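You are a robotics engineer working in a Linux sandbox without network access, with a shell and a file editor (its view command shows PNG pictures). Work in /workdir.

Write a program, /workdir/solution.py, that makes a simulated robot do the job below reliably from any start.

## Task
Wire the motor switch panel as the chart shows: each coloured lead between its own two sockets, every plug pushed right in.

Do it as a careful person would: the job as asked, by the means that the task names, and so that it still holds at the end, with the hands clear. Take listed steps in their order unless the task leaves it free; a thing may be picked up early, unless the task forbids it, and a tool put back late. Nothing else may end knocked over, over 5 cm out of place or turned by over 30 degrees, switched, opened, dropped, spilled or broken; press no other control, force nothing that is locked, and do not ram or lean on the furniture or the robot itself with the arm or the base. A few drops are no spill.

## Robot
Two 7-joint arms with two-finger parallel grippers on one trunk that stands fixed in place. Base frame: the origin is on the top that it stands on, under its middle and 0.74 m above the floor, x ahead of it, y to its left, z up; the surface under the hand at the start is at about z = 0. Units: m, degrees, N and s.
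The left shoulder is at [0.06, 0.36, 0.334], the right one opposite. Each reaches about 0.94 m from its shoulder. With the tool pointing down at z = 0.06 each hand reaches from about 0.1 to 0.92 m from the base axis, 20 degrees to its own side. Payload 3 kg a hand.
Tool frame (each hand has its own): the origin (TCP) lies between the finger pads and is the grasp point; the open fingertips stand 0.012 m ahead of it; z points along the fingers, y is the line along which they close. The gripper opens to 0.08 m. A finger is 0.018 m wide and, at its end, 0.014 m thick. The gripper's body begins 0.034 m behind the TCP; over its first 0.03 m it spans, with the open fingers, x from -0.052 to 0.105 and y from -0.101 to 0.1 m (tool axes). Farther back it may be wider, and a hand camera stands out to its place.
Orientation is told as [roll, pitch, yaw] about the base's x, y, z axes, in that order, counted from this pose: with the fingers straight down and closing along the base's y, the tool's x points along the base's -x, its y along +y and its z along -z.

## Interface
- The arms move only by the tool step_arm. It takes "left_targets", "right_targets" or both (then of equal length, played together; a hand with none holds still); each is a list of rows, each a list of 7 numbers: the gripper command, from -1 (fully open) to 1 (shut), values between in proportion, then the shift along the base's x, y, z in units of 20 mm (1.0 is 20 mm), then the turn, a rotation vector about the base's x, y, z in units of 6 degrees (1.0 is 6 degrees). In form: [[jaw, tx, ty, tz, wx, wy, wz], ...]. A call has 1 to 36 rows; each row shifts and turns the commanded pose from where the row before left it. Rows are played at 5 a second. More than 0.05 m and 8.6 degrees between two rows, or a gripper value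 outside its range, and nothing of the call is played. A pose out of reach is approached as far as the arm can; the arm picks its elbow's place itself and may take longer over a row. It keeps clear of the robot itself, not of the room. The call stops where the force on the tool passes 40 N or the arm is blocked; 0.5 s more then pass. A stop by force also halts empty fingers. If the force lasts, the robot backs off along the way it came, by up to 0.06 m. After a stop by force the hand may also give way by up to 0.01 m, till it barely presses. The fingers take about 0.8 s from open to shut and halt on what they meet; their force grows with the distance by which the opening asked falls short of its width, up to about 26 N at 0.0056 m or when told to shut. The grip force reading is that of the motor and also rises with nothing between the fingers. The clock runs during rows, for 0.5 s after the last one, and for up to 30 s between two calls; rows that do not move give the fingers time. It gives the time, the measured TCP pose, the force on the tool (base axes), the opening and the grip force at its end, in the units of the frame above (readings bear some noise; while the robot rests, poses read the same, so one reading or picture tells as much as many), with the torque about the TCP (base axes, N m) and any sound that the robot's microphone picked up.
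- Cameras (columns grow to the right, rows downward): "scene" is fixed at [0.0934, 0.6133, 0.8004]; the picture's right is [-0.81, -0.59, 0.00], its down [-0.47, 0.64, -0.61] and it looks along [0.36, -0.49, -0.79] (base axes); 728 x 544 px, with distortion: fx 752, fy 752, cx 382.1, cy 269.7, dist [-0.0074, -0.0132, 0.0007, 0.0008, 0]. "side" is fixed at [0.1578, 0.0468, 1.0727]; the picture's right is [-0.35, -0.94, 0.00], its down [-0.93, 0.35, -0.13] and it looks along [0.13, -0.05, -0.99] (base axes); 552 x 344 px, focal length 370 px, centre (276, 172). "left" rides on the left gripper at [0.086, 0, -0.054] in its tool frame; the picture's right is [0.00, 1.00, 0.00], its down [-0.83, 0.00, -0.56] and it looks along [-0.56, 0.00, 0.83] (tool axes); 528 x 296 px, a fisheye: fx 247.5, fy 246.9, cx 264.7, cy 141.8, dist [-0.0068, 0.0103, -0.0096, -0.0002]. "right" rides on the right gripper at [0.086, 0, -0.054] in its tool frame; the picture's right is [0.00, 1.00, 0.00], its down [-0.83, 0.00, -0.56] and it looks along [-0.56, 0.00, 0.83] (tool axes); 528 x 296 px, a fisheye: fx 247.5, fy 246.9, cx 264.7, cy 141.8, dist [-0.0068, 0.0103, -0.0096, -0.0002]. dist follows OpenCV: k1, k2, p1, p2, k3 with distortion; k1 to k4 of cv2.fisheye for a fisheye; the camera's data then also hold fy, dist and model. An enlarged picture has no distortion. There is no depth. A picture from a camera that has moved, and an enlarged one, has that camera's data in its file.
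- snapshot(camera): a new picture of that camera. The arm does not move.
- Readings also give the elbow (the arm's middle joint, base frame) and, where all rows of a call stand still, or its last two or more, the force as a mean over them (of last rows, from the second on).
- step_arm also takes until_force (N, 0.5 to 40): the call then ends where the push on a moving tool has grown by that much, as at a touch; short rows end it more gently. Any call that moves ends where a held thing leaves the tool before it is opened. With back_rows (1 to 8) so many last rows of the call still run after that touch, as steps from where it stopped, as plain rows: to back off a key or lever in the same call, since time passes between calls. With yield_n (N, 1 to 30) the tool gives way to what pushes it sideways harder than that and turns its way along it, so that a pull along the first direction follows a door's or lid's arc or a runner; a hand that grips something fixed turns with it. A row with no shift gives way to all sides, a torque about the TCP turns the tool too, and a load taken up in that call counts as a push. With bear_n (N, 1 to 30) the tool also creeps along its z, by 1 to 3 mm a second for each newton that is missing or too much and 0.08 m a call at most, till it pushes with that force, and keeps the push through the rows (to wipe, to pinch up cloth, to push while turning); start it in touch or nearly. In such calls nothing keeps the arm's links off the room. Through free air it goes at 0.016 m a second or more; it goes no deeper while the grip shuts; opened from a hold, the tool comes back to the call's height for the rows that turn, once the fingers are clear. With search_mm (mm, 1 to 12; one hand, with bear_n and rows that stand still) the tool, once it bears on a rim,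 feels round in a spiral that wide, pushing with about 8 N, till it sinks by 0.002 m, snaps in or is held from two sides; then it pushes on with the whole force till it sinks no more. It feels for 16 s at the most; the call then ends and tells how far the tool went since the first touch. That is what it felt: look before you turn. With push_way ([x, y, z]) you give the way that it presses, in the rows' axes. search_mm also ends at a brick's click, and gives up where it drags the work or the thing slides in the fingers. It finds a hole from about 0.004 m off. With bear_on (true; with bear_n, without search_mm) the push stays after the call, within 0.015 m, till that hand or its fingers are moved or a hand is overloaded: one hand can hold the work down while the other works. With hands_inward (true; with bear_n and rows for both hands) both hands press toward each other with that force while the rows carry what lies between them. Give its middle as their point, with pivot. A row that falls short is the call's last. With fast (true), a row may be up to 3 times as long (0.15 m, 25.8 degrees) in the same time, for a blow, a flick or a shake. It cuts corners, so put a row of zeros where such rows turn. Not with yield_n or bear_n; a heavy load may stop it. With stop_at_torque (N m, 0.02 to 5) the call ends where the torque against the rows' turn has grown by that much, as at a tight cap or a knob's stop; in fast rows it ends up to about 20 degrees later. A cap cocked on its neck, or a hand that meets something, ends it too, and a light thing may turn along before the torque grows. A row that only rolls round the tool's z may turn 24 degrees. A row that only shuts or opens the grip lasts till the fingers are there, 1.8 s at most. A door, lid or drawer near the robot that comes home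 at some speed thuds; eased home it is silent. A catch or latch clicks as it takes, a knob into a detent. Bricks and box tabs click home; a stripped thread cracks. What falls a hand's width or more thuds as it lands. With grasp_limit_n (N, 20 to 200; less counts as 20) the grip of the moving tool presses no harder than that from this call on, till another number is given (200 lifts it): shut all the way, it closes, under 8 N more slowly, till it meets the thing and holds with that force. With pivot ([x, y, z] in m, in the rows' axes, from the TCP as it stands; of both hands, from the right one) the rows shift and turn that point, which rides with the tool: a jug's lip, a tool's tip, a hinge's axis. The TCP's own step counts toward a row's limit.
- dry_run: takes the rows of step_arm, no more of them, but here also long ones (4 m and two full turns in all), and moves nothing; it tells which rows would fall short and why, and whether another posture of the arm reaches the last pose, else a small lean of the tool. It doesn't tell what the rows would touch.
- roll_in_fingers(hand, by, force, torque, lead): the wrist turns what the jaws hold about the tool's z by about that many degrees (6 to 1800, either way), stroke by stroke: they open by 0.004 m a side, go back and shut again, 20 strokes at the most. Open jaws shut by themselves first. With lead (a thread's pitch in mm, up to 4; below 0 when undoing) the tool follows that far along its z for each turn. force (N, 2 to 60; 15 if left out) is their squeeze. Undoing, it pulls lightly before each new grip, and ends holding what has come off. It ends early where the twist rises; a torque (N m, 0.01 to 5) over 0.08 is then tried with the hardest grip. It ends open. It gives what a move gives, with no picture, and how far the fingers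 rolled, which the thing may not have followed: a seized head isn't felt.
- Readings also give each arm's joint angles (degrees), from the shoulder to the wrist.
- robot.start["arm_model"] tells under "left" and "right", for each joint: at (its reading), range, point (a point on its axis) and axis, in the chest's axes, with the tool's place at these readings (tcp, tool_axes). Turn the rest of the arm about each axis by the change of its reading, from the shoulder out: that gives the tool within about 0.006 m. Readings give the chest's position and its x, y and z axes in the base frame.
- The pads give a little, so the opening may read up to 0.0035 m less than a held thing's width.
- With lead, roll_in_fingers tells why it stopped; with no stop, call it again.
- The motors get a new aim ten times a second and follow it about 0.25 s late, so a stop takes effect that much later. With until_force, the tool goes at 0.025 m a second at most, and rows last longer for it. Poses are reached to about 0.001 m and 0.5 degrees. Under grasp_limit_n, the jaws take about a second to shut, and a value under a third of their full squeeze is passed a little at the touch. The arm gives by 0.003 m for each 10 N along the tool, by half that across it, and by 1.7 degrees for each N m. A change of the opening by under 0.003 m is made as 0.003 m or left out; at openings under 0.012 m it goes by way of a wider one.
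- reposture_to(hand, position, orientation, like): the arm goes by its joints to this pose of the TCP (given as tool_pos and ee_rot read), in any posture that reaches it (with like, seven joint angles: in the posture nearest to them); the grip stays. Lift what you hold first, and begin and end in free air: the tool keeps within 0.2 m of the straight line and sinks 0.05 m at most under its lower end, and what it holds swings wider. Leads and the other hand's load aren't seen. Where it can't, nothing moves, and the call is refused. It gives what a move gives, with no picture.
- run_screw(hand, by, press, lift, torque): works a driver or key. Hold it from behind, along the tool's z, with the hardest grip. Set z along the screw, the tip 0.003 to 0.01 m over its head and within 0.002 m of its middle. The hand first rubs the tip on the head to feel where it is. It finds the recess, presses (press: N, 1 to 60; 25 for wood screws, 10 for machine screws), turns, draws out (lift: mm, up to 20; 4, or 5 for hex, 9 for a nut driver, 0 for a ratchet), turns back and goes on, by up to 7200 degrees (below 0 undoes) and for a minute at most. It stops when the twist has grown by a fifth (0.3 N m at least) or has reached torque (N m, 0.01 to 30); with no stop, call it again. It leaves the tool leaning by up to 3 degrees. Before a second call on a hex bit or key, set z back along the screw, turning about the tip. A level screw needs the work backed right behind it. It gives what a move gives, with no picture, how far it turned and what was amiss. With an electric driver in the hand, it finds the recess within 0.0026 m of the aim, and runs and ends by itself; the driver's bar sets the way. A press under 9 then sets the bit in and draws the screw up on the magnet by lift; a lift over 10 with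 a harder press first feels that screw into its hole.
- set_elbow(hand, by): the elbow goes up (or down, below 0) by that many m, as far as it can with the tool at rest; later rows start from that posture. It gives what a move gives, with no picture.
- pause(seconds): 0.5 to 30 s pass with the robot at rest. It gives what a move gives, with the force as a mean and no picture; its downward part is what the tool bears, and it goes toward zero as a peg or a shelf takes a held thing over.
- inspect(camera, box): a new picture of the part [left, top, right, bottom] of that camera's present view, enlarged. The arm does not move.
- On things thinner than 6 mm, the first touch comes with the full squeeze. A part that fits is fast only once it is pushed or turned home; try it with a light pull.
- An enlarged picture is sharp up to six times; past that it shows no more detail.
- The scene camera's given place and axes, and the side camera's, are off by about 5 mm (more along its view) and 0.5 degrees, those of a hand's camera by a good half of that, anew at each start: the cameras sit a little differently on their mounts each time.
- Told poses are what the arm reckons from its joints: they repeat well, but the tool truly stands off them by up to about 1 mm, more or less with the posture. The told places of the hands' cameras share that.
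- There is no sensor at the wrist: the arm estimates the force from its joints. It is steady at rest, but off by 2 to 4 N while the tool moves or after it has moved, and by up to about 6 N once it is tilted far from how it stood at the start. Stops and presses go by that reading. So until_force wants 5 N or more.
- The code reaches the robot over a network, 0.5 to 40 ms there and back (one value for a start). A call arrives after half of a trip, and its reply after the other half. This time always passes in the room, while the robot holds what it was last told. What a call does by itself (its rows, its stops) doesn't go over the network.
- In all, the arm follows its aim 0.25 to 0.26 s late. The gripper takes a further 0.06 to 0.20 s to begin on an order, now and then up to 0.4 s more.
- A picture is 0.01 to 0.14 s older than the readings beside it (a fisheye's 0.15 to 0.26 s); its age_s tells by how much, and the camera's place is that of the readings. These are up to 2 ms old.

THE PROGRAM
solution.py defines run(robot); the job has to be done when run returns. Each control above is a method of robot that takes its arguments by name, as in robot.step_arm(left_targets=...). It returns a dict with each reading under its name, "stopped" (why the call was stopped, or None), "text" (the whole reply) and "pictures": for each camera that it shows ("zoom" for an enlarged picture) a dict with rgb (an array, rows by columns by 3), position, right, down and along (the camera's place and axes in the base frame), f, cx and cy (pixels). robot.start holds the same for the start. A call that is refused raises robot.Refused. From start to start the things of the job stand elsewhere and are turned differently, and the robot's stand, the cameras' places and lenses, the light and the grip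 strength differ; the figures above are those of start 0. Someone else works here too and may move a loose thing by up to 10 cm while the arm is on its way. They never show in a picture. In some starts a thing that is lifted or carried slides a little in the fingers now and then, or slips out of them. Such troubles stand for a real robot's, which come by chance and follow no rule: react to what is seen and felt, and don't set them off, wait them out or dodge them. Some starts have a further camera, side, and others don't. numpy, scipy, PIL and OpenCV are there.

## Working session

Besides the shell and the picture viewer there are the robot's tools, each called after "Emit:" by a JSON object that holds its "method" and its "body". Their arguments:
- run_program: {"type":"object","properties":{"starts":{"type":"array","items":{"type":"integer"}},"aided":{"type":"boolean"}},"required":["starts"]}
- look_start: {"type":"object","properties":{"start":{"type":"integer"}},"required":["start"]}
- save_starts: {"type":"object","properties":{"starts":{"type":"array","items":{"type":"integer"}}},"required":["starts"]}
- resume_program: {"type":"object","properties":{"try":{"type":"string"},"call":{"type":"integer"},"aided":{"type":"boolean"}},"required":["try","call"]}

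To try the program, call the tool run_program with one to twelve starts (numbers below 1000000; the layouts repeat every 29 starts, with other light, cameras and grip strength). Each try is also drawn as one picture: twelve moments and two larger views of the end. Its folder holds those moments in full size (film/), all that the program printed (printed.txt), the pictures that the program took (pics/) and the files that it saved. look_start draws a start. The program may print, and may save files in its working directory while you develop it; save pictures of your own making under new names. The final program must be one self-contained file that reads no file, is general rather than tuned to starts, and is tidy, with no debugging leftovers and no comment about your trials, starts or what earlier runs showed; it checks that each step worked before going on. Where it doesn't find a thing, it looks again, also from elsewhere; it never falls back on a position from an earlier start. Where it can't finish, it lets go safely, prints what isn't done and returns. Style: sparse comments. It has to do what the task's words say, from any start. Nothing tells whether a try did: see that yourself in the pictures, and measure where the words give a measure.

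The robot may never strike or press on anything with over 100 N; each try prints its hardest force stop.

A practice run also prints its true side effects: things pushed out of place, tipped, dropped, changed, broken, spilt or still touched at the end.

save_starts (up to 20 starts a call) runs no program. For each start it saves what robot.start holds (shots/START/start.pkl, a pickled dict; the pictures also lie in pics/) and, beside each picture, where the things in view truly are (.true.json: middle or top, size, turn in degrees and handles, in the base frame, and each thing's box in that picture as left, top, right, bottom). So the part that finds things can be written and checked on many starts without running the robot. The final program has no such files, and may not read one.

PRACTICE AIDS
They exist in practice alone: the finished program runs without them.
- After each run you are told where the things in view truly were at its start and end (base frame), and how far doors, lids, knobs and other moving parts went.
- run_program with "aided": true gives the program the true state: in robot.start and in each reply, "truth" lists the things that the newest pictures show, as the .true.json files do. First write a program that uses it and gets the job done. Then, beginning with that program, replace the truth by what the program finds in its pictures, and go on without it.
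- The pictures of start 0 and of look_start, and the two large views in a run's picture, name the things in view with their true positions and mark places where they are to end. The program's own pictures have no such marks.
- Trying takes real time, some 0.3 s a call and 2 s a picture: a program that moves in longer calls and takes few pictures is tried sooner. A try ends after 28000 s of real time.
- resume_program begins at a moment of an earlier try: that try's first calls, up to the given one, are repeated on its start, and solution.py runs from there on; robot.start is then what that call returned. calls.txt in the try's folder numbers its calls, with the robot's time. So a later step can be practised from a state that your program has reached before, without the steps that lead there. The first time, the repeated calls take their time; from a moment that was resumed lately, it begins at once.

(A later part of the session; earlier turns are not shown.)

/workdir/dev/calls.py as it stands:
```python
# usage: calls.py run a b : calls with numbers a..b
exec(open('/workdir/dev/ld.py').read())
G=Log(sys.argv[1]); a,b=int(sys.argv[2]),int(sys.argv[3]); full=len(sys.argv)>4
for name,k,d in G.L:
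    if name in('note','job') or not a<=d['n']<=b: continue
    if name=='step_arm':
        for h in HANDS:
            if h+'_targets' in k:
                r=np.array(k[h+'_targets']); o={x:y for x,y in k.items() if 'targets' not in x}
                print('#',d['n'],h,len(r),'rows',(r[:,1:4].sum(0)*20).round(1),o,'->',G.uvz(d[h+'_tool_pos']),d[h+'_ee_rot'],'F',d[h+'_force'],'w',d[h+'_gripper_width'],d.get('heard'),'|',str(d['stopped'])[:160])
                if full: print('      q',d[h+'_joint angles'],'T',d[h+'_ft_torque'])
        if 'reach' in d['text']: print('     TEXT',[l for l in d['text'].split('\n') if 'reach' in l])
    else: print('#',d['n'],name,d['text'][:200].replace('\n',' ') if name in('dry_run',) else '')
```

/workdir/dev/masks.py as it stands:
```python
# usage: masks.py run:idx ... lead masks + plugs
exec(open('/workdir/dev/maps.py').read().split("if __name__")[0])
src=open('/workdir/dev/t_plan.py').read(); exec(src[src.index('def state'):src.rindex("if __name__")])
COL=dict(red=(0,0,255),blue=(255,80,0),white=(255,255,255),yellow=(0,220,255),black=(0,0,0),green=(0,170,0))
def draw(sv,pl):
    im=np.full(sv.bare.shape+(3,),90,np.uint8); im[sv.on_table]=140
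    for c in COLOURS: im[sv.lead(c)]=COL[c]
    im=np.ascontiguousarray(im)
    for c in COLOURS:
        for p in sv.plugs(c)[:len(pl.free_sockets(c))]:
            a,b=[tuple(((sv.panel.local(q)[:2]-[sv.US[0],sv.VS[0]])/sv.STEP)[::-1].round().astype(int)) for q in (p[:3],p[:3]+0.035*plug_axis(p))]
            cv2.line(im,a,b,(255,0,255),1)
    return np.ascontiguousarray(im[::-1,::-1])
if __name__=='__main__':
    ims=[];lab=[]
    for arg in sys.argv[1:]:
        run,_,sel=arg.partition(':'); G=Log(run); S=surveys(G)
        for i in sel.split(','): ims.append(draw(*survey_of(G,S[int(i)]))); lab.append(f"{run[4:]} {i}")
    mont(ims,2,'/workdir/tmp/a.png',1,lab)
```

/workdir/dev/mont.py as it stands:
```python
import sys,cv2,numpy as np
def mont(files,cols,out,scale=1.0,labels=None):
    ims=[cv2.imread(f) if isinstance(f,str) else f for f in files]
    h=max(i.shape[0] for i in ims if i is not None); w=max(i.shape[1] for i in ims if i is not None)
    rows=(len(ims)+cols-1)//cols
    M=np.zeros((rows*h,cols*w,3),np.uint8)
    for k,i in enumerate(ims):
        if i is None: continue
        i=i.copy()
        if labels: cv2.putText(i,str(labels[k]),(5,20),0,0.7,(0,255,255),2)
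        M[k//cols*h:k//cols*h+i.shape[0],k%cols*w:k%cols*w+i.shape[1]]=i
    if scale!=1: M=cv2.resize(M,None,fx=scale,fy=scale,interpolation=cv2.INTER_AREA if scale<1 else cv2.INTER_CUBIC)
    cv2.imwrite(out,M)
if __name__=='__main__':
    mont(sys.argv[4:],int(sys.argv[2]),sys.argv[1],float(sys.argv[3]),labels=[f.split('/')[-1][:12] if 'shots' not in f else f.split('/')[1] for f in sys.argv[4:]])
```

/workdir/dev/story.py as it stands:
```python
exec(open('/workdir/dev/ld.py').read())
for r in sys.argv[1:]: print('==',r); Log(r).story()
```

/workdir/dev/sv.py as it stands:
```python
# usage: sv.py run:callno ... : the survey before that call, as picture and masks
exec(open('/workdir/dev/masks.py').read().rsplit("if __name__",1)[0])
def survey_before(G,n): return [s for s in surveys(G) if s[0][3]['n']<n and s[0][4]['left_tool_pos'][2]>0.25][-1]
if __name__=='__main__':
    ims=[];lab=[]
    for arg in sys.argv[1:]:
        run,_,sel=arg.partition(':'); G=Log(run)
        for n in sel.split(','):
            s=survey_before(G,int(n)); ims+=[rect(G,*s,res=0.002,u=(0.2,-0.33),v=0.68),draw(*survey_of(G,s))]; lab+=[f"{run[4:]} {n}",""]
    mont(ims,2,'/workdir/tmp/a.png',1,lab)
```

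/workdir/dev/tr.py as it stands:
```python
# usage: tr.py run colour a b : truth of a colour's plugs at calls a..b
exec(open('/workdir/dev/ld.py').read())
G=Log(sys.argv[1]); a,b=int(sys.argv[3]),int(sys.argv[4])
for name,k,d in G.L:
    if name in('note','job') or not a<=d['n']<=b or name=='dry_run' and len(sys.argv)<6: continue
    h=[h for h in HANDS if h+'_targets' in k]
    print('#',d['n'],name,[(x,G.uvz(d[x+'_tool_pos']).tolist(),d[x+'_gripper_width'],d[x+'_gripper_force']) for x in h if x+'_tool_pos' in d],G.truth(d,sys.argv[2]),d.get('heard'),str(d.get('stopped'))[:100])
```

```bash
cd /workdir; python3 dev/story.py 022_start25 022_start28 022_start1 | cut -c1-200; cat dev/ld.py
```

```text
== 022_start25
#15 t=19 red park left plug [-166.  -84.] -20 hand -20 0.0 goal [ 71. 530.] side 1 cost 3.7
#31 t=52 yellow park right plug [-171.  261.] -8 hand -8 0.0 goal [  11. -560.] side -1 cost 4.4
#47 t=86 green park right plug [-56. 171.] -8 hand -8 0.0 goal [ -49. -470.] side 1 cost 13.1
#63 t=117 blue -> 7 left plug [ -78. -123.] 9 hand 9 0.0 goal  side 1 cost 1.3
#82 t=141 blue -> 1 left plug [-113.   90.] 5 hand 5 0.0 goal  side -1 cost 0.3
#101 t=166 yellow -> 6 right plug [  -5. -622.] -14 hand -14 0.0 goal  side 1 cost 1.0
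#122 t=202 yellow -> 5 left plug [-33.  28.] 15 hand -2 -0.25 goal  side -1 cost 4.4
     #127 fit d=[ 4.5  0.3 -0.1] rise -5.4 q 0.77 ring [1.9 0.7] 0.53 err [ 3.55  0.92 -0.88] tilt 85 yaw 1
#141 t=227 white -> 3 left plug [ 13. 440.] 14 hand 14 0.0 goal  side -1 cost 8.7
#161 t=260 white -> 4 left plug [-61.  70.] -12 hand -12 0.0 goal  side 1 cost 0.1
     # 163 trouble {'text': 'the fingers met something beside the white lead'}
#170 t=273 white -> 4 right plug [-58.  51.] -37 hand -8 0.0 goal  side 1 cost 2.8
#189 t=299 black -> 8 right plug [ -88. -250.] -27 hand -27 0.2 goal  side -1 cost 2.9
#209 t=332 black -> 10 left plug [ -44. -196.] -25 hand -8 -0.25 goal  side 1 cost 5.8
#228 t=359 red -> 0 left plug [ 79. 528.] 7 hand 7 0.0 goal  side 1 cost 1.9
     #234 fit d=[ 2.   0.3 -0.3] rise -3.2 q 0.86 ring [2.2 0.9] 0.36 err [ 1.62  1.4  -0.73] tilt 86 yaw -1
#248 t=393 red -> 2 right plug [-51. 343.] 28 hand 5 -0.13 goal  side -1 cost 2.7
#267 t=419 green -> 11 right plug [ -64. -420.] 4 hand 4 -0.25 goal  side -1 cost 5.5
#288 t=457 green -> 9 right plug [ -30. -301.] 13 hand 13 -0.25 goal  side 1 cost 6.0
     #293 fit d=[13.2  0.4  2.5] rise 0.8 q 0.58 ring [ 0.7 -0.3] 0.59 err [6.52 0.34 1.4 ] tilt 82 yaw -3
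       push 14.0 False F [-35.0, -0.4, 2.6] w 0.0101
       push 28.1 False F [-1.8, -2.0, -1.6] w 0.0
       push 43.7 False F [-5.2, -0.6, -0.3] w 0.0
     # 303 trouble {'text': 'the green lead is not between the pads'}
#317 t=502 green -> 9 left plug [ -39. -169.] 24 hand 1 -0.25 goal  side -1 cost 3.2
     #322 fit d=[1.7 0.4 2.1] rise -15.2 q 0.50 ring [1.7 0.5] 0.56 err [ 2.35  0.29 -0.54] tilt 76 yaw 17
== 022_start28
#15 t=19 yellow park right plug [-76. 240.] -16 hand -16 0.0 goal [  71. -620.] side 1 cost 2.0
#31 t=51 green park left plug [-70. 192.] -3 hand -3 0.0 goal [ 71. 620.] side -1 cost 4.4
#47 t=82 blue -> 7 left plug [-70. -98.] 1 hand 1 0.0 goal  side 1 cost 0.5
#66 t=106 blue -> 1 right plug [-79. 118.] 1 hand 1 0.0 goal  side -1 cost 0.2
#85 t=133 yellow -> 6 right plug [  81. -621.] 8 hand 8 0.0 goal  side 1 cost 0.3
#106 t=168 yellow -> 5 right plug [-52.  28.] 22 hand 10 -0.25 goal  side -1 cost 1.9
#125 t=194 white -> 4 right plug [-140.  304.] -8 hand -8 0.0 goal  side 1 cost 1.1
#145 t=226 white -> 3 right plug [-42. 131.] 22 hand 5 -0.25 goal  side -1 cost 3.4
#164 t=252 red -> 0 left plug [-119. -195.] 9 hand 9 0.0 goal  side 1 cost 2.8
     # 175 STOP/heard stopped in row 5 (left hand): it sank and bears again, or is held from two sides; the comm None
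       search 10.9  F [-1.0, 0.0, 0.3] w 0.0102
#186 t=289 red -> 2 right plug [-42. 328.] 22 hand 5 -0.25 goal  side -1 cost 3.9
#205 t=316 black -> 8 left plug [ -49. -277.] -4 hand -4 -0.13 goal  side -1 cost 0.7
#225 t=348 black -> 10 left plug [ -43. -194.] -29 hand -6 -0.25 goal  side 1 cost 4.0
#243 t=372 green -> 11 left plug [ 80. 619.] -7 hand -7 -0.25 goal  side -1 cost 3.0
#265 t=415 green -> 9 left plug [ -48. -341.] -28 hand -10 -0.25 goal  side 1 cost 3.7
== 022_start1
#15 t=19 yellow park right plug [-84. 245.] -11 hand -11 0.0 goal [  71. -620.] side 1 cost 2.4
#31 t=51 green park left plug [-133.  141.] 22 hand 22 0.0 goal [ 71. 560.] side 1 cost 7.9
#47 t=82 blue -> 7 left plug [-109. -124.] -6 hand -6 0.0 goal  side 1 cost 1.3
#66 t=106 blue -> 1 right plug [-83.  89.] -7 hand -7 0.0 goal  side -1 cost 0.3
#85 t=133 yellow -> 6 right plug [  78. -623.] 4 hand 4 0.0 goal  side 1 cost 0.5
     #92 fit d=[ 1.2  0.1 -0.2] rise -3.3 q 0.89 ring [0.3 0.2] 0.46 err [ 1.68 -0.36 -1.07] tilt 86 yaw -1
#106 t=168 yellow -> 5 left plug [-51.  32.] 25 hand 13 -0.25 goal  side -1 cost 3.1
#125 t=194 white -> 4 right plug [-53. 345.] -6 hand -6 0.0 goal  side 1 cost 0.6
#145 t=227 white -> 3 right plug [-34. 119.] 15 hand 3 -0.25 goal  side -1 cost 4.0
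#164 t=253 red -> 0 left plug [ -73. -216.] 7 hand 7 0.0 goal  side 1 cost 3.8
     # 175 STOP/heard stopped in row 5 (left hand): it sank and bears again, or is held from two sides; the comm None
       search 12.6  F [0.4, -1.0, -1.1] w 0.0105
#186 t=291 red -> 2 right plug [-43. 337.] 27 hand 4 -0.25 goal  side -1 cost 3.5
#205 t=318 black -> 8 left plug [ -72. -272.] -7 hand -7 0.0 goal  side -1 cost 0.5
     # 215 STOP/heard stopped in row 5 (left hand): it sank and bears again, or is held from two sides; the comm None
       search 11.4  F [-1.2, -0.6, -0.6] w 0.0105
#226 t=352 black -> 10 left plug [ -43. -193.] -25 hand -2 -0.25 goal  side 1 cost 3.1
#246 t=380 green -> 11 left plug [ 58. 614.] 7 hand 7 -0.25 goal  side -1 cost 4.5
#264 t=414 green -> 11 left seated [ -10. -261.] 0 hand 0 -0.25 goal  side -1 cost 17.3
     # 269 STOP/heard None pop
#283 t=453 green -> 11 left seated [ -10. -261.] 0 hand 0 -0.25 goal  side -1 cost 20.3
     # 288 STOP/heard None pop
#305 t=493 green -> 9 left plug [ -46. -331.] -11 hand -11 -0.25 goal  side 1 cost 3.5
import sys,glob,pickle,time; sys.path.insert(0,'/workdir/dev')
from mont import mont
DEBUG=[]
exec(''.join(open(f).read() for f in sorted(glob.glob('/workdir/src/*.py'))))
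np.set_printoptions(precision=2,suppress=True,linewidth=170)
def rot(rpy): return attitude(*np.radians(rpy)[::-1])
S9=(0,4,5,7,8,16,19,24,25,26,27,28)
def save(f,rgb): cv2.imwrite(f,np.ascontiguousarray(np.clip(rgb,0,255).astype(np.uint8)[...,::-1]) if rgb.ndim==3 else np.clip(rgb,0,255).astype(np.uint8))
def bgr(rgb): return np.ascontiguousarray(np.clip(rgb,0,255).astype(np.uint8)[...,::-1])
def load9(s):
    L=pickle.load(open(f'/workdir/runs/009_start{s}/log.pkl','rb')); off={}
    def tool(k,h): st=L[k][1]['state']; return np.array(st[h+'_tool_pos']),rot(st[h+'_ee_rot'])
    for k,h in enumerate(HANDS): off[h]=mount_error(View(L[k][1]['pictures'][h]),*tool(k,h))
    def view(k):
        h=list(L[k][1]['pictures'])[0]; return View(L[k][1]['pictures'][h],tool(k,h)[1]@off[h][0],tool(k,h)[1]@off[h][1])
    return L,view,tool,off
class Log:
    def __init__(s,run):
        s.L=pickle.load(open(f'/workdir/runs/{run}/log.pkl','rb')); s.job=s.L[-1][2]; s.panel=Panel(*s.job['panel']); s.pics=[]; st=None
        for i,(name,k,d) in enumerate(s.L):
            if name in('step_arm','pause','reposture_to'): st=d
            if name in('snapshot','inspect'): s.pics.append((i,name,k['camera'],d,st))
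    def frame(s,st,h): return np.array(st[h+'_tool_pos']),rot(st[h+'_ee_rot'])
    def view(s,p):
        i,name,h,d,st=p; pic=dict(list(d['pictures'].values())[0]); pic['rgb']=cv2.imdecode(pic['jpg'],1)
        return View(pic,*s.job['mount'][h]@s.frame(st,h)[1].T)
    def uvz(s,p): return (s.panel.local(np.array(p[:3]))*1000).round(1)
    def truth(s,d,col): return [f"{s.uvz(t['centre']).round(0)}y{t['yaw']+90:.0f}t{t['tilt']}" for t in d.get('truth',[]) if t['name']==col+' plug']
    def story(s,verbose=False):
        col=None; last=None; prev=None
        for i,(name,k,d) in enumerate(s.L):
            if name!='note' and name!='job': last=d
            if name=='step_arm': st=d
            if name=='step_arm' and (d['stopped'] and 'until_force' not in k or d.get('heard') not in (None,'snap')): print('     #',d['n'],'STOP/heard',str(d['stopped'])[:90],d.get('heard'))
            if name=='note':
                if k=='plan':
                    col=d['colour']; hand=d['hand']
                    nxt=next((e[1] for e in s.L[i+1:] if e[0]=='note'),None); again=prev=='plan'
                    if nxt!='plan' or again and 0: print(f"#{last['n']} t={st['time_s']:.0f}",col,'park' if d['park'] else f"-> {d['socket']}",hand,d.get('kind'),s.uvz(d['plug'])[:2].round(0),round(np.degrees(d['plug'][3])),'hand',round(np.degrees(d['grasp'][3])),d['grasp'][4],'goal',s.uvz(d['goal'])[:2].round(0) if d['park'] else '','side',d.get('side'),'cost',round(float(d.get('cost',0)),1))
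                    elif again: print(f"#{last['n']} t={st['time_s']:.0f}",col,'park' if d['park'] else f"-> {d['socket']}",hand,d.get('kind'),s.uvz(d['plug'])[:2].round(0),round(np.degrees(d['plug'][3])),'hand',round(np.degrees(d['grasp'][3])),d['grasp'][4],'goal',s.uvz(d['goal'])[:2].round(0) if d['park'] else '','side',d.get('side'),'cost',round(float(d.get('cost',0)),1))
                elif k=='fit':
                    p,ax=d['frame']; e=(d['plug'][:3]-p-ax@d['held'][0])*1000
                    T=[t for t in last.get('truth',[]) if t['name']==col+' plug']; tr=''
                    if T: t=min(T,key=lambda t:np.linalg.norm(t['centre']-d['plug'][:3])); tr=f"err {(d['plug'][:3]-t['centre'])*1000} tilt {t['tilt']} yaw {t['yaw']+90:.0f}"
                    if verbose or abs(d['plug'][4])>0.04 or d['quality']<0.55 or d['clarity']<0.15 or abs(e[0])>5: print(f"     #{last['n']} fit d={e.round(1)} rise {np.degrees(d['plug'][4]):.1f} q {d['quality']:.2f} ring {(s.uvz(d['ring'])-[0,SOCKETS[d['socket']]*1000,50])[1:].round(1)} {d['clarity']:.2f}",tr)
                elif k=='near':
                    if verbose: print('     near',s.uvz(d['plug']),round(np.degrees(d['plug'][3])),'grasp',s.uvz(d['grasp']),round(np.degrees(d['grasp'][3])))
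                elif k in('enter','push','search'): (verbose or k=='search' or k=='push' and not d['snapped']) and print('      ',k,round(d['depth']*1000,1),d.get('snapped',''),'F',st[hand+'_force'],'w',st[hand+'_gripper_width'])
                elif k=='seat': print(f"       seat {d['socket']} {d['score']:.2f} rough {s.uvz(d['rough'])[0]+26:.1f} depth {(d['depth'] or 0)*1000:.2f}") if verbose else None
                else: print('     #',last and last['n'],k,d)
                prev=k if not(k=='plan' and prev=='plan') else None
```

```bash
cd /workdir; python3 dev/tr.py 022_start26 red 15 27 | cut -c1-200; python3 dev/sv.py 022_start26:28,219,229 022_start27:162,222,258 022_start1:262,281,303
```

```text
# 16 step_arm [('left', [-128.1, -143.5, 61.7], 0.0197, 0.1)] ['[-133.  -96.    6.]y16t90', '[-120. -140.    6.]y16t90'] None None
# 17 step_arm [('left', [-127.9, -144.9, 12.7], 0.0197, 0.1)] ['[-133.  -96.    6.]y16t90', '[-120. -140.    6.]y16t90'] None None
# 18 step_arm [('left', [-127.9, -144.9, 12.6], 0.0108, 34.5)] ['[-133.  -96.    6.]y16t90', '[-120. -142.    6.]y17t90'] None None
# 19 step_arm [('left', [113.4, 584.4, 335.5], 0.0108, 34.9)] ['[ 49. 548. 105.]y156t9', '[122. 584. 329.]y0t90'] None None
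# 20 step_arm [('left', [120.9, 584.8, 335.0], 0.0108, 35.1)] ['[ 51. 570. 102.]y154t4', '[129. 584. 329.]y0t90'] None None
# 21 step_arm [('left', [70.5, 558.9, 34.7], 0.0108, 34.7)] ['[ 60. 548.   6.]y-42t90', '[ 79. 558.  28.]y0t90'] None None
# 22 step_arm [('left', [70.8, 559.1, 24.3], 0.0108, 35.1)] ['[ 65. 548.   6.]y-38t90', '[ 79. 558.  18.]y0t90'] None stopped in row 5 (left hand): the force on the tool changed by as much as was aske
# 23 step_arm [('left', [70.7, 559.1, 24.3], 0.0206, 0.0)] ['[ 64. 546.   6.]y-39t90', '[ 75. 565.   7.]y3t84'] None None
# 24 step_arm [('left', [70.2, 558.8, 58.8], 0.0206, 0.0)] ['[ 64. 546.   6.]y-39t90', '[ 75. 565.   7.]y3t84'] None None
# 25 step_arm [('left', [-70.8, 250.1, 300.2], 0.0206, 0.1), ('right', [-70.0, -250.0, 299.2], 0.0199, 0.1)] ['[ 64. 546.   6.]y-39t90', '[ 75. 565.   7.]y3t84'] None None
# 26 snapshot [] ['[ 64. 546.   6.]y-39t90', '[ 75. 565.   7.]y3t84'] None None
# 27 snapshot [] ['[ 64. 546.   6.]y-39t90', '[ 75. 565.   7.]y3t84'] None None
```

View /workdir/tmp/a.png

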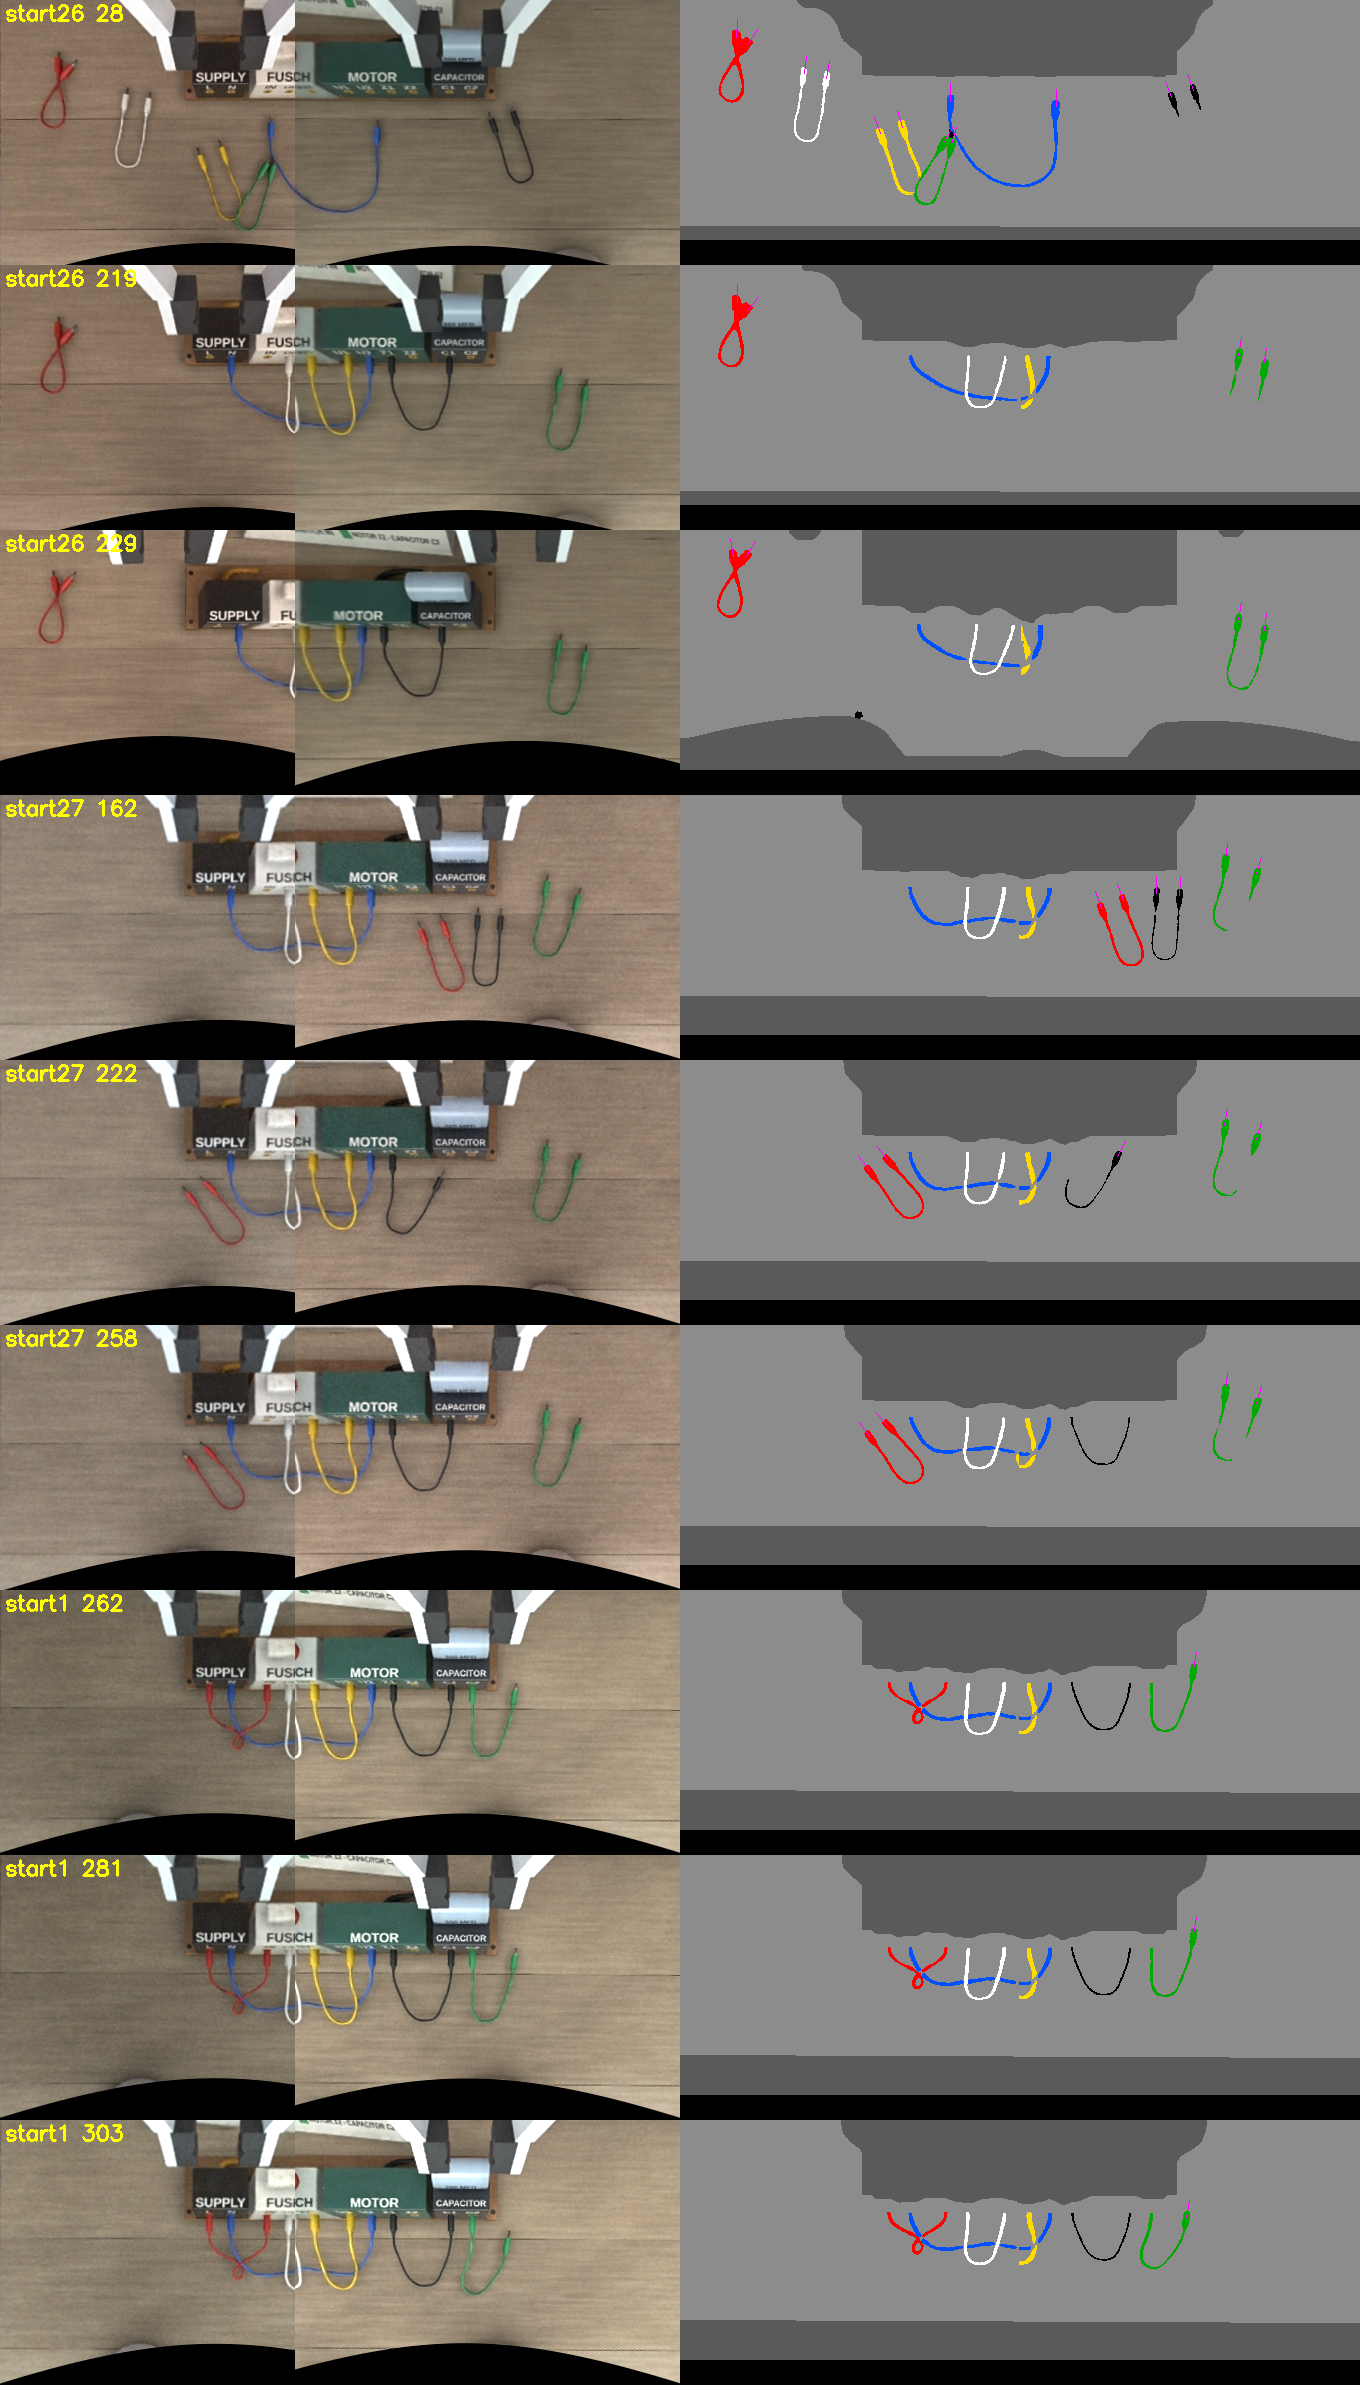

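```bash
cd /workdir; cat dev/lay.py; python3 dev/lay.py 022_start27 022_start26 022_start25 022_start28 022_start1 | cut -c1-220
```

```text
# hanging, laid and final place of the far plug for each lay-down, relative to the goal lane (side folded to +)
exec(open('/workdir/dev/ld.py').read())
for run in sys.argv[1:]:
    G=Log(run); cur=None; seq=[]
    def flush():
        if cur is None: return
        h=cur['hand']; v1=G.uvz(cur['goal'])[1]; s=cur['side']
        hi=[i for i,d in enumerate(seq) if d[h+'_tool_pos'][2]>0.32 and d[h+'_gripper_width']<0.015]
        if not hi or hi[-1]+1>=len(seq): return
        def B(d):
            T=[t for t in d.get('truth',[]) if t['name']==cur['colour']+' plug']
            if len(T)<2: return None
            t=max(T,key=lambda t:np.linalg.norm(np.array(t['centre'])-seq[hi[-1]+1][h+'_tool_pos']) if d is not seq[hi[-1]] else -t['centre'][2]); p=G.uvz(t['centre'])
            return f"({p[0]:4.0f},{(p[1]-v1)*s:4.0f},{p[2]:3.0f} y{((t['yaw']+90+180)%360-180)*s:4.0f} t{t['tilt']:2})"
        print(run[9:],cur['n'],cur['colour'][:3],cur['kind'][:4],cur['socket'],'side',s,'p',cur['grasp'][4],'u',G.uvz(cur['goal'])[0].round(),'hang',B(seq[hi[-1]]),'laid',B(seq[hi[-1]+1]),'end',B(seq[-1]))
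    n=0
    for name,k,d in G.L:
        if name=='note' and k in('plan','trouble'):
            flush(); cur=dict(d,n=n) if k=='plan' else None; seq=[]
        elif name=='step_arm': seq.append(d); n=d['n']
    flush()
27 13 yel plug None side 1 p 0.0 u 71.0 hang (  54,  39, 97 y 148 t 7) laid (  58,  55,  6 y   5 t90) end (  59,  55,  6 y   6 t90)
27 29 gre plug None side -1 p 0.0 u 11.0 hang ( -10,  41,101 y 151 t 9) laid ( -10,  56,  6 y  10 t90) end (  -8,  63,  6 y  15 t90)
27 84 yel plug 6 side 1 p 0.0 u -45.0 hang ( -62,  76,104 y 150 t16) laid ( -45,  58,  6 y   0 t88) end ( -43,  78,  6 y  21 t88)
27 124 whi plug 4 side 1 p 0.0 u -45.0 hang None laid None end None
27 163 red plug 0 side 1 p -0.13 u -46.0 hang ( -62,  40, 93 y 155 t 8) laid ( -76,  43, 17 y  93 t53) end ( -76,  43, 17 y  93 t53)
27 187 bla plug 8 side -1 p -0.13 u -46.0 hang ( -54,  44,100 y 145 t11) laid ( -58,  60,  6 y  10 t90) end ( -43,  76,  6 y  25 t90)
27 258 red plug 2 side -1 p -0.13 u -46.0 hang ( -64,   8,101 y 155 t11) laid ( -65,  40,  6 y  -2 t87) end ( -62,  42,  6 y   3 t88)
27 298 red seat 2 side -1 p 0.0 u -45.0 hang ( -51,  40, 99 y 150 t11) laid ( -75,  60,  7 y   9 t82) end ( -75,  60,  7 y   8 t82)
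27 367 red seat 2 side -1 p 0.0 u -45.0 hang ( -54,  42,100 y 149 t11) laid ( -69,  58,  7 y   9 t84) end ( -69,  58,  7 y   9 t84)
27 463 gre plug 11 side -1 p -0.25 u -47.0 hang ( -43,  76,103 y 147 t21) laid ( -69,  72,  6 y  16 t90) end ( -60,  88,  6 y  34 t90)
26 13 red plug None side 1 p 0.0 u 71.0 hang (  51,  10,102 y 154 t 4) laid (  60, -12,  6 y -42 t90) end (  64, -14,  6 y -39 t90)
26 29 gre plug None side -1 p 0.2 u -47.0 hang ( -50,  35, 98 y 145 t 9) laid ( -53,  51,  6 y   7 t90) end ( -52,  50,  6 y   8 t90)
26 48 yel plug None side 1 p 0.0 u 71.0 hang (  53,  42, 97 y 151 t 8) laid (  58,  56,  6 y   6 t90) end (  59,  56,  6 y   7 t90)
26 102 yel plug 6 side 1 p 0.0 u -45.0 hang ( -62,  37, 96 y 155 t 7) laid ( -62,  61,  6 y  10 t87) end ( -62,  81,  6 y  30 t87)
26 142 whi plug 4 side 1 p 0.0 u -45.0 hang None laid None end None
26 181 bla plug 8 side -1 p -0.13 u -46.0 hang ( -54,  41,100 y 146 t10) laid ( -57,  58,  6 y  11 t90) end ( -42,  74,  6 y  25 t90)
26 342 red cabl None side 1 p 0.0 u 71.0 hang ( 145,  24,189 y  80 t16) laid (  -7, -97,  8 y  66 t77) end ( -92,-298,175 y  77 t 6)
26 366 red plug 2 side 1 p 0.0 u -45.0 hang ( -62,  46,118 y  -8 t40) laid ( -69,   6, 17 y 141 t52) end ( -64,   8, 16 y 148 t56)
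26 383 red seat 0 side 1 p 0.0 u -45.0 hang ( -55,  44,120 y -11 t40) laid ( -85,  45,  8 y-170 t75) end ( -83,  46,  8 y-119 t75)
26 425 gre plug 11 side -1 p -0.25 u -47.0 hang ( -59,  47,100 y 151 t11) laid ( -60,  61,  6 y  11 t90) end ( -46,  78,  6 y  26 t90)
25 13 red plug None side 1 p 0.0 u 71.0 hang (  53,  32,103 y 156 t 7) laid (  54,  53,  6 y   7 t90) end (  54,  52,  6 y   7 t90)
25 29 yel plug None side -1 p 0.0 u 11.0 hang (  -8,  36, 99 y 141 t 8) laid (  -6,  49,  6 y   3 t90) end (  -5,  62,  6 y  13 t90)
25 45 gre plug None side 1 p 0.0 u -49.0 hang ( -64,  30,100 y 159 t17) laid ( -65,  49,  6 y   3 t90) end ( -64,  49,  6 y   4 t90)
25 99 yel plug 6 side 1 p 0.0 u -45.0 hang ( -59,  35, 95 y 161 t12) laid ( -44,  58,  7 y   6 t80) end ( -33,  72,  7 y  17 t83)
25 139 whi plug 3 side -1 p 0.0 u -45.0 hang None laid None end None
25 187 bla plug 8 side -1 p 0.2 u -43.0 hang ( -63,  28, 95 y 153 t 6) laid ( -57,  59,  6 y  12 t90) end ( -43,  75,  6 y  25 t90)
25 226 red plug 0 side 1 p 0.0 u -45.0 hang ( -62,  31,102 y 161 t 7) laid ( -63,  62,  6 y  12 t90) end ( -50,  82,  6 y  27 t90)
25 265 gre plug 11 side -1 p -0.25 u -47.0 hang ( -84,  81,107 y 145 t 4) laid ( -48,  30,  7 y -12 t83) end ( -23,  39,  7 y  -9 t82)
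28 13 yel plug None side 1 p 0.0 u 71.0 hang (  52,  36,100 y 151 t14) laid (  58,  52,  6 y   6 t90) end (  59,  52,  6 y   6 t90)
28 29 gre plug None side -1 p 0.0 u 71.0 hang (  51,  43,102 y 147 t 9) laid (  55,  60,  6 y   9 t90) end (  56,  69,  6 y  16 t90)
28 83 yel plug 6 side 1 p 0.0 u -45.0 hang ( -62,  32,100 y 156 t13) laid ( -51,  54,  6 y   1 t89) end ( -52,  73,  6 y  22 t89)
28 123 whi plug 4 side 1 p 0.0 u -45.0 hang None laid None end None
28 162 red plug 0 side 1 p 0.0 u -45.0 hang ( -62,  37,104 y 134 t 8) laid ( -60,  50,  6 y  10 t90) end ( -43,  67,  6 y  23 t90)
28 203 bla plug 8 side -1 p -0.13 u -46.0 hang ( -45,  62,104 y 138 t17) laid ( -61,  59,  6 y  11 t90) end ( -45,  73,  6 y  28 t90)
28 241 gre plug 11 side -1 p -0.25 u -47.0 hang ( -66,  32, 99 y 153 t 7) laid ( -64,  61,  6 y  11 t90) end ( -50,  79,  6 y  28 t90)
1 13 yel plug None side 1 p 0.0 u 71.0 hang (  47,   3, 95 y 159 t 3) laid (  54,  70,  6 y  12 t90) end (  55,  70,  6 y  13 t90)
1 29 gre plug None side 1 p 0.0 u 71.0 hang (  59,  46,101 y 146 t10) laid (  59,  56,  6 y   7 t90) end (  59,  55,  6 y   7 t90)
1 83 yel plug 6 side 1 p 0.0 u -45.0 hang ( -57,  53, 98 y 155 t11) laid ( -50,  59,  6 y   4 t88) end ( -50,  77,  6 y  25 t88)
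1 123 whi plug 4 side 1 p 0.0 u -45.0 hang None laid None end None
1 162 red plug 0 side 1 p 0.0 u -45.0 hang ( -64,  39,103 y 146 t 8) laid ( -62,  59,  6 y  14 t90) end ( -44,  77,  6 y  27 t90)
1 203 bla plug 8 side -1 p 0.0 u -45.0 hang ( -57,  43,101 y 146 t11) laid ( -57,  56,  6 y  11 t90) end ( -41,  73,  6 y  24 t90)
1 244 gre plug 11 side -1 p -0.25 u -47.0 hang ( -62,  36, 99 y 158 t12) laid ( -60,  58,  6 y   5 t86) end ( -10,  84,  6 y  10 t88)
1 260 gre seat 11 side -1 p -0.25 u -47.0 hang ( -85,  21, 99 y 164 t 4) laid (-134, 103,  6 y  55 t88) end (-131, 123,  6 y  73 t89)
1 280 gre seat 11 side -1 p -0.25 u -47.0 hang ( -56,  52, 97 y 158 t15) laid ( -60,  52,  6 y  -1 t88) end ( -46,  70,  6 y  10 t90)
```

```bash
cd /workdir; python3 dev/calls.py 022_start27 162 182 q | cut -c1-330; python3 dev/tr.py 022_start27 red 169 182 | cut -c1-200
```

```text
# 162 dry_run every row is in reach
# 163 left 10 rows [-29.4 331.4  35. ] {} -> [-58.4 580.5 335. ] [0.0, 0.0, 0.0] F [-1.0, -0.2, 1.3] w 0.0206 None | None
      q [-19.8, -32.8, -25.0, 147.2, -14.8, 63.8, -34.6] T [0.03, -0.03, -0.01]
# 163 right 10 rows [ -51.8   35.1 -195. ] {} -> [ -80.8 -214.7  104.8] [0.2, 8.9, 20.4] F [-1.6, 0.1, -0.1] w 0.0204 None | None
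      q [4.4, -6.9, 38.3, 165.8, 16.2, 28.9, 6.9] T [-0.04, -0.15, 0.06]
# 164 snapshot 
# 165 dry_run every row is in reach
# 166 right 2 rows [ 10.4   4.3 -42.9] {} -> [ -70.5 -210.    61. ] [0.1, 4.3, 20.8] F [-0.2, -1.3, 2.0] w 0.0204 None | None
      q [1.7, 6.7, 33.9, 165.7, -11.3, 13.2, 25.9] T [0.08, 0.02, 0.1]
# 167 right 10 rows [  0.1  -0.5 -46.9] {'until_force': 10} -> [ -70.  -211.5   14. ] [0.3, -7.2, 20.7] F [-1.2, -0.1, 0.6] w 0.0204 None | None
      q [76.8, 30.6, -46.4, 160.4, -64.3, -22.3, 79.1] T [-0.01, -0.15, 0.09]
# 168 right 1 rows [0. 0. 0.] {} -> [ -70.  -211.5   14. ] [0.3, -7.2, 20.7] F [-1.0, 0.4, 0.8] w 0.0107 None | None
      q [76.8, 30.5, -46.4, 160.4, -64.3, -22.3, 79.1] T [-0.06, -0.11, 0.07]
# 169 right 36 rows [ 73.2 497.2 319.8] {} -> [  4.  285.7 334.2] [0.2, -18.8, 0.1] F [-0.1, 0.5, -0.6] w 0.0106 None | None
      q [-79.3, -54.2, 121.2, 60.5, 28.9, 74.2, 54.9] T [-0.01, -0.08, 0.06]
# 170 right 3 rows [0. 0. 0.] {} -> [  4.  285.7 334.2] [0.2, -18.8, 0.1] F [-0.2, 0.5, -0.4] w 0.0106 None | None
      q [-79.3, -54.2, 121.2, 60.5, 28.9, 74.2, 54.9] T [-0.04, -0.09, 0.06]
# 171 right 20 rows [ -49.9  -25.1 -287.8] {} -> [-39.7 263.5 176.5] [0.0, -7.0, 0.4] F [0.3, -0.4, -0.1] w 0.0106 None | None
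      q [-93.0, -44.3, 156.0, 80.7, 12.0, 55.6, 62.7] T [0.08, -0.07, 0.07]
     TEXT ['right hand out of reach, approached as far as the arm can: row 9 (row 9: the arm would meet the other arm; short by 0.01 m and 0.0 degrees)']
# 172 dry_run right hand would fall short: row 1, 2, 3 (row 1: the arm would meet the other arm; short by 0.066 m and 17.0 degrees; another posture of the arm reaches the last pose)
# 173 dry_run right hand would fall short: row 1, 2, 3 (row 1: the arm would meet the other arm; short by 0.066 m and 17.0 degrees; another posture of the arm reaches the last pose)
# 174 dry_run right hand would fall short: row 1, 2, 3 (row 1: the arm would meet the other arm; short by 0.066 m and 17.0 degrees; another posture of the arm reaches the last pose)
# 175 dry_run right hand would fall short: row 1, 2, 3, 4 (row 1: the arm would meet the other arm; short by 0.066 m and 17.0 degrees; another posture of the arm reaches the last pose)
# 176 dry_run right hand would fall short: row 1, 2, 3 (row 1: the arm would meet the other arm; short by 0.034 m and 5.0 degrees; another posture of the arm reaches the last pose)
# 177 dry_run right hand would fall short: row 1, 2, 3 (row 1: the arm would meet the other arm; short by 0.034 m and 5.0 degrees; another posture of the arm reaches the last pose)
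# 178 dry_run right hand would fall short: row 1, 2, 3 (row 1: the arm would meet the other arm; short by 0.034 m and 5.0 degrees; another posture of the arm reaches the last pose)
# 179 dry_run right hand would fall short: row 1, 2 (row 1: the arm would meet the other arm; short by 0.034 m and 5.0 degrees; another posture of the arm reaches the last pose)
# 180 right 1 rows [0. 0. 0.] {} -> [-39.7 263.5 176.5] [0.0, -7.0, 0.4] F [0.1, -0.3, 0.0] w 0.0206 thud | None
      q [-93.0, -44.3, 156.0, 80.7, 12.0, 55.7, 62.6] T [0.09, -0.08, 0.08]
# 181 right 2 rows [ 0.  0. 35.] {} -> [-40.1 263.3 212. ] [0.0, -7.0, 0.4] F [-0.3, -0.6, -0.5] w 0.0206 None | None
      q [-87.8, -43.5, 148.4, 79.5, 17.0, 60.0, 59.9] T [0.09, -0.15, 0.13]
# 182 left 17 rows [  99.2 -221.3  -35. ] {} -> [ 40.5 358.7 300.5] [0.1, 24.2, 0.2] F [-0.9, 1.3, 1.9] w 0.0206 None | None
      q [-5.7, -15.0, -1.7, 137.2, -3.5, 81.8, -5.8] T [-0.23, -0.1, 0.09]
# 182 right 17 rows [  82.  -623.3   88.5] {} -> [  40.7 -360.5  299.9] [0.1, 23.8, 0.2] F [0.7, 0.4, -1.3] w 0.0206 None | None
      q [-104.7, 33.3, 118.4, 136.3, -19.5, 85.3, 29.6] T [0.01, 0.26, -0.08]
# 169 step_arm [('right', [4.0, 285.7, 334.2], 0.0106, 29.2)] ['[-76. 303.  96.]y157t8', '[ 16. 285. 328.]y1t102'] None None
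# 170 step_arm [('right', [4.0, 285.7, 334.2], 0.0106, 29.0)] ['[-62. 302.  93.]y155t8', '[ 16. 285. 328.]y1t102'] None None
# 171 step_arm [('right', [-39.7, 263.5, 176.5], 0.0106, 29.2)] ['[-76. 304.  17.]y93t53', '[-30. 264. 168.]y0t90'] None None
# 180 step_arm [('right', [-39.7, 263.5, 176.5], 0.0206, 0.1)] ['[-70. 302.   6.]y37t90', '[-50. 264.   6.]y42t88'] thud None
# 181 step_arm [('right', [-40.1, 263.3, 212.0], 0.0206, 0.1)] ['[-70. 302.   6.]y37t90', '[-50. 264.   6.]y42t88'] None None
# 182 step_arm [('left', [40.5, 358.7, 300.5], 0.0206, 0.1), ('right', [40.7, -360.5, 299.9], 0.0206, 0.1)] ['[-70. 302.   6.]y37t90', '[-50. 264.   6.]y42t88'] None None
```

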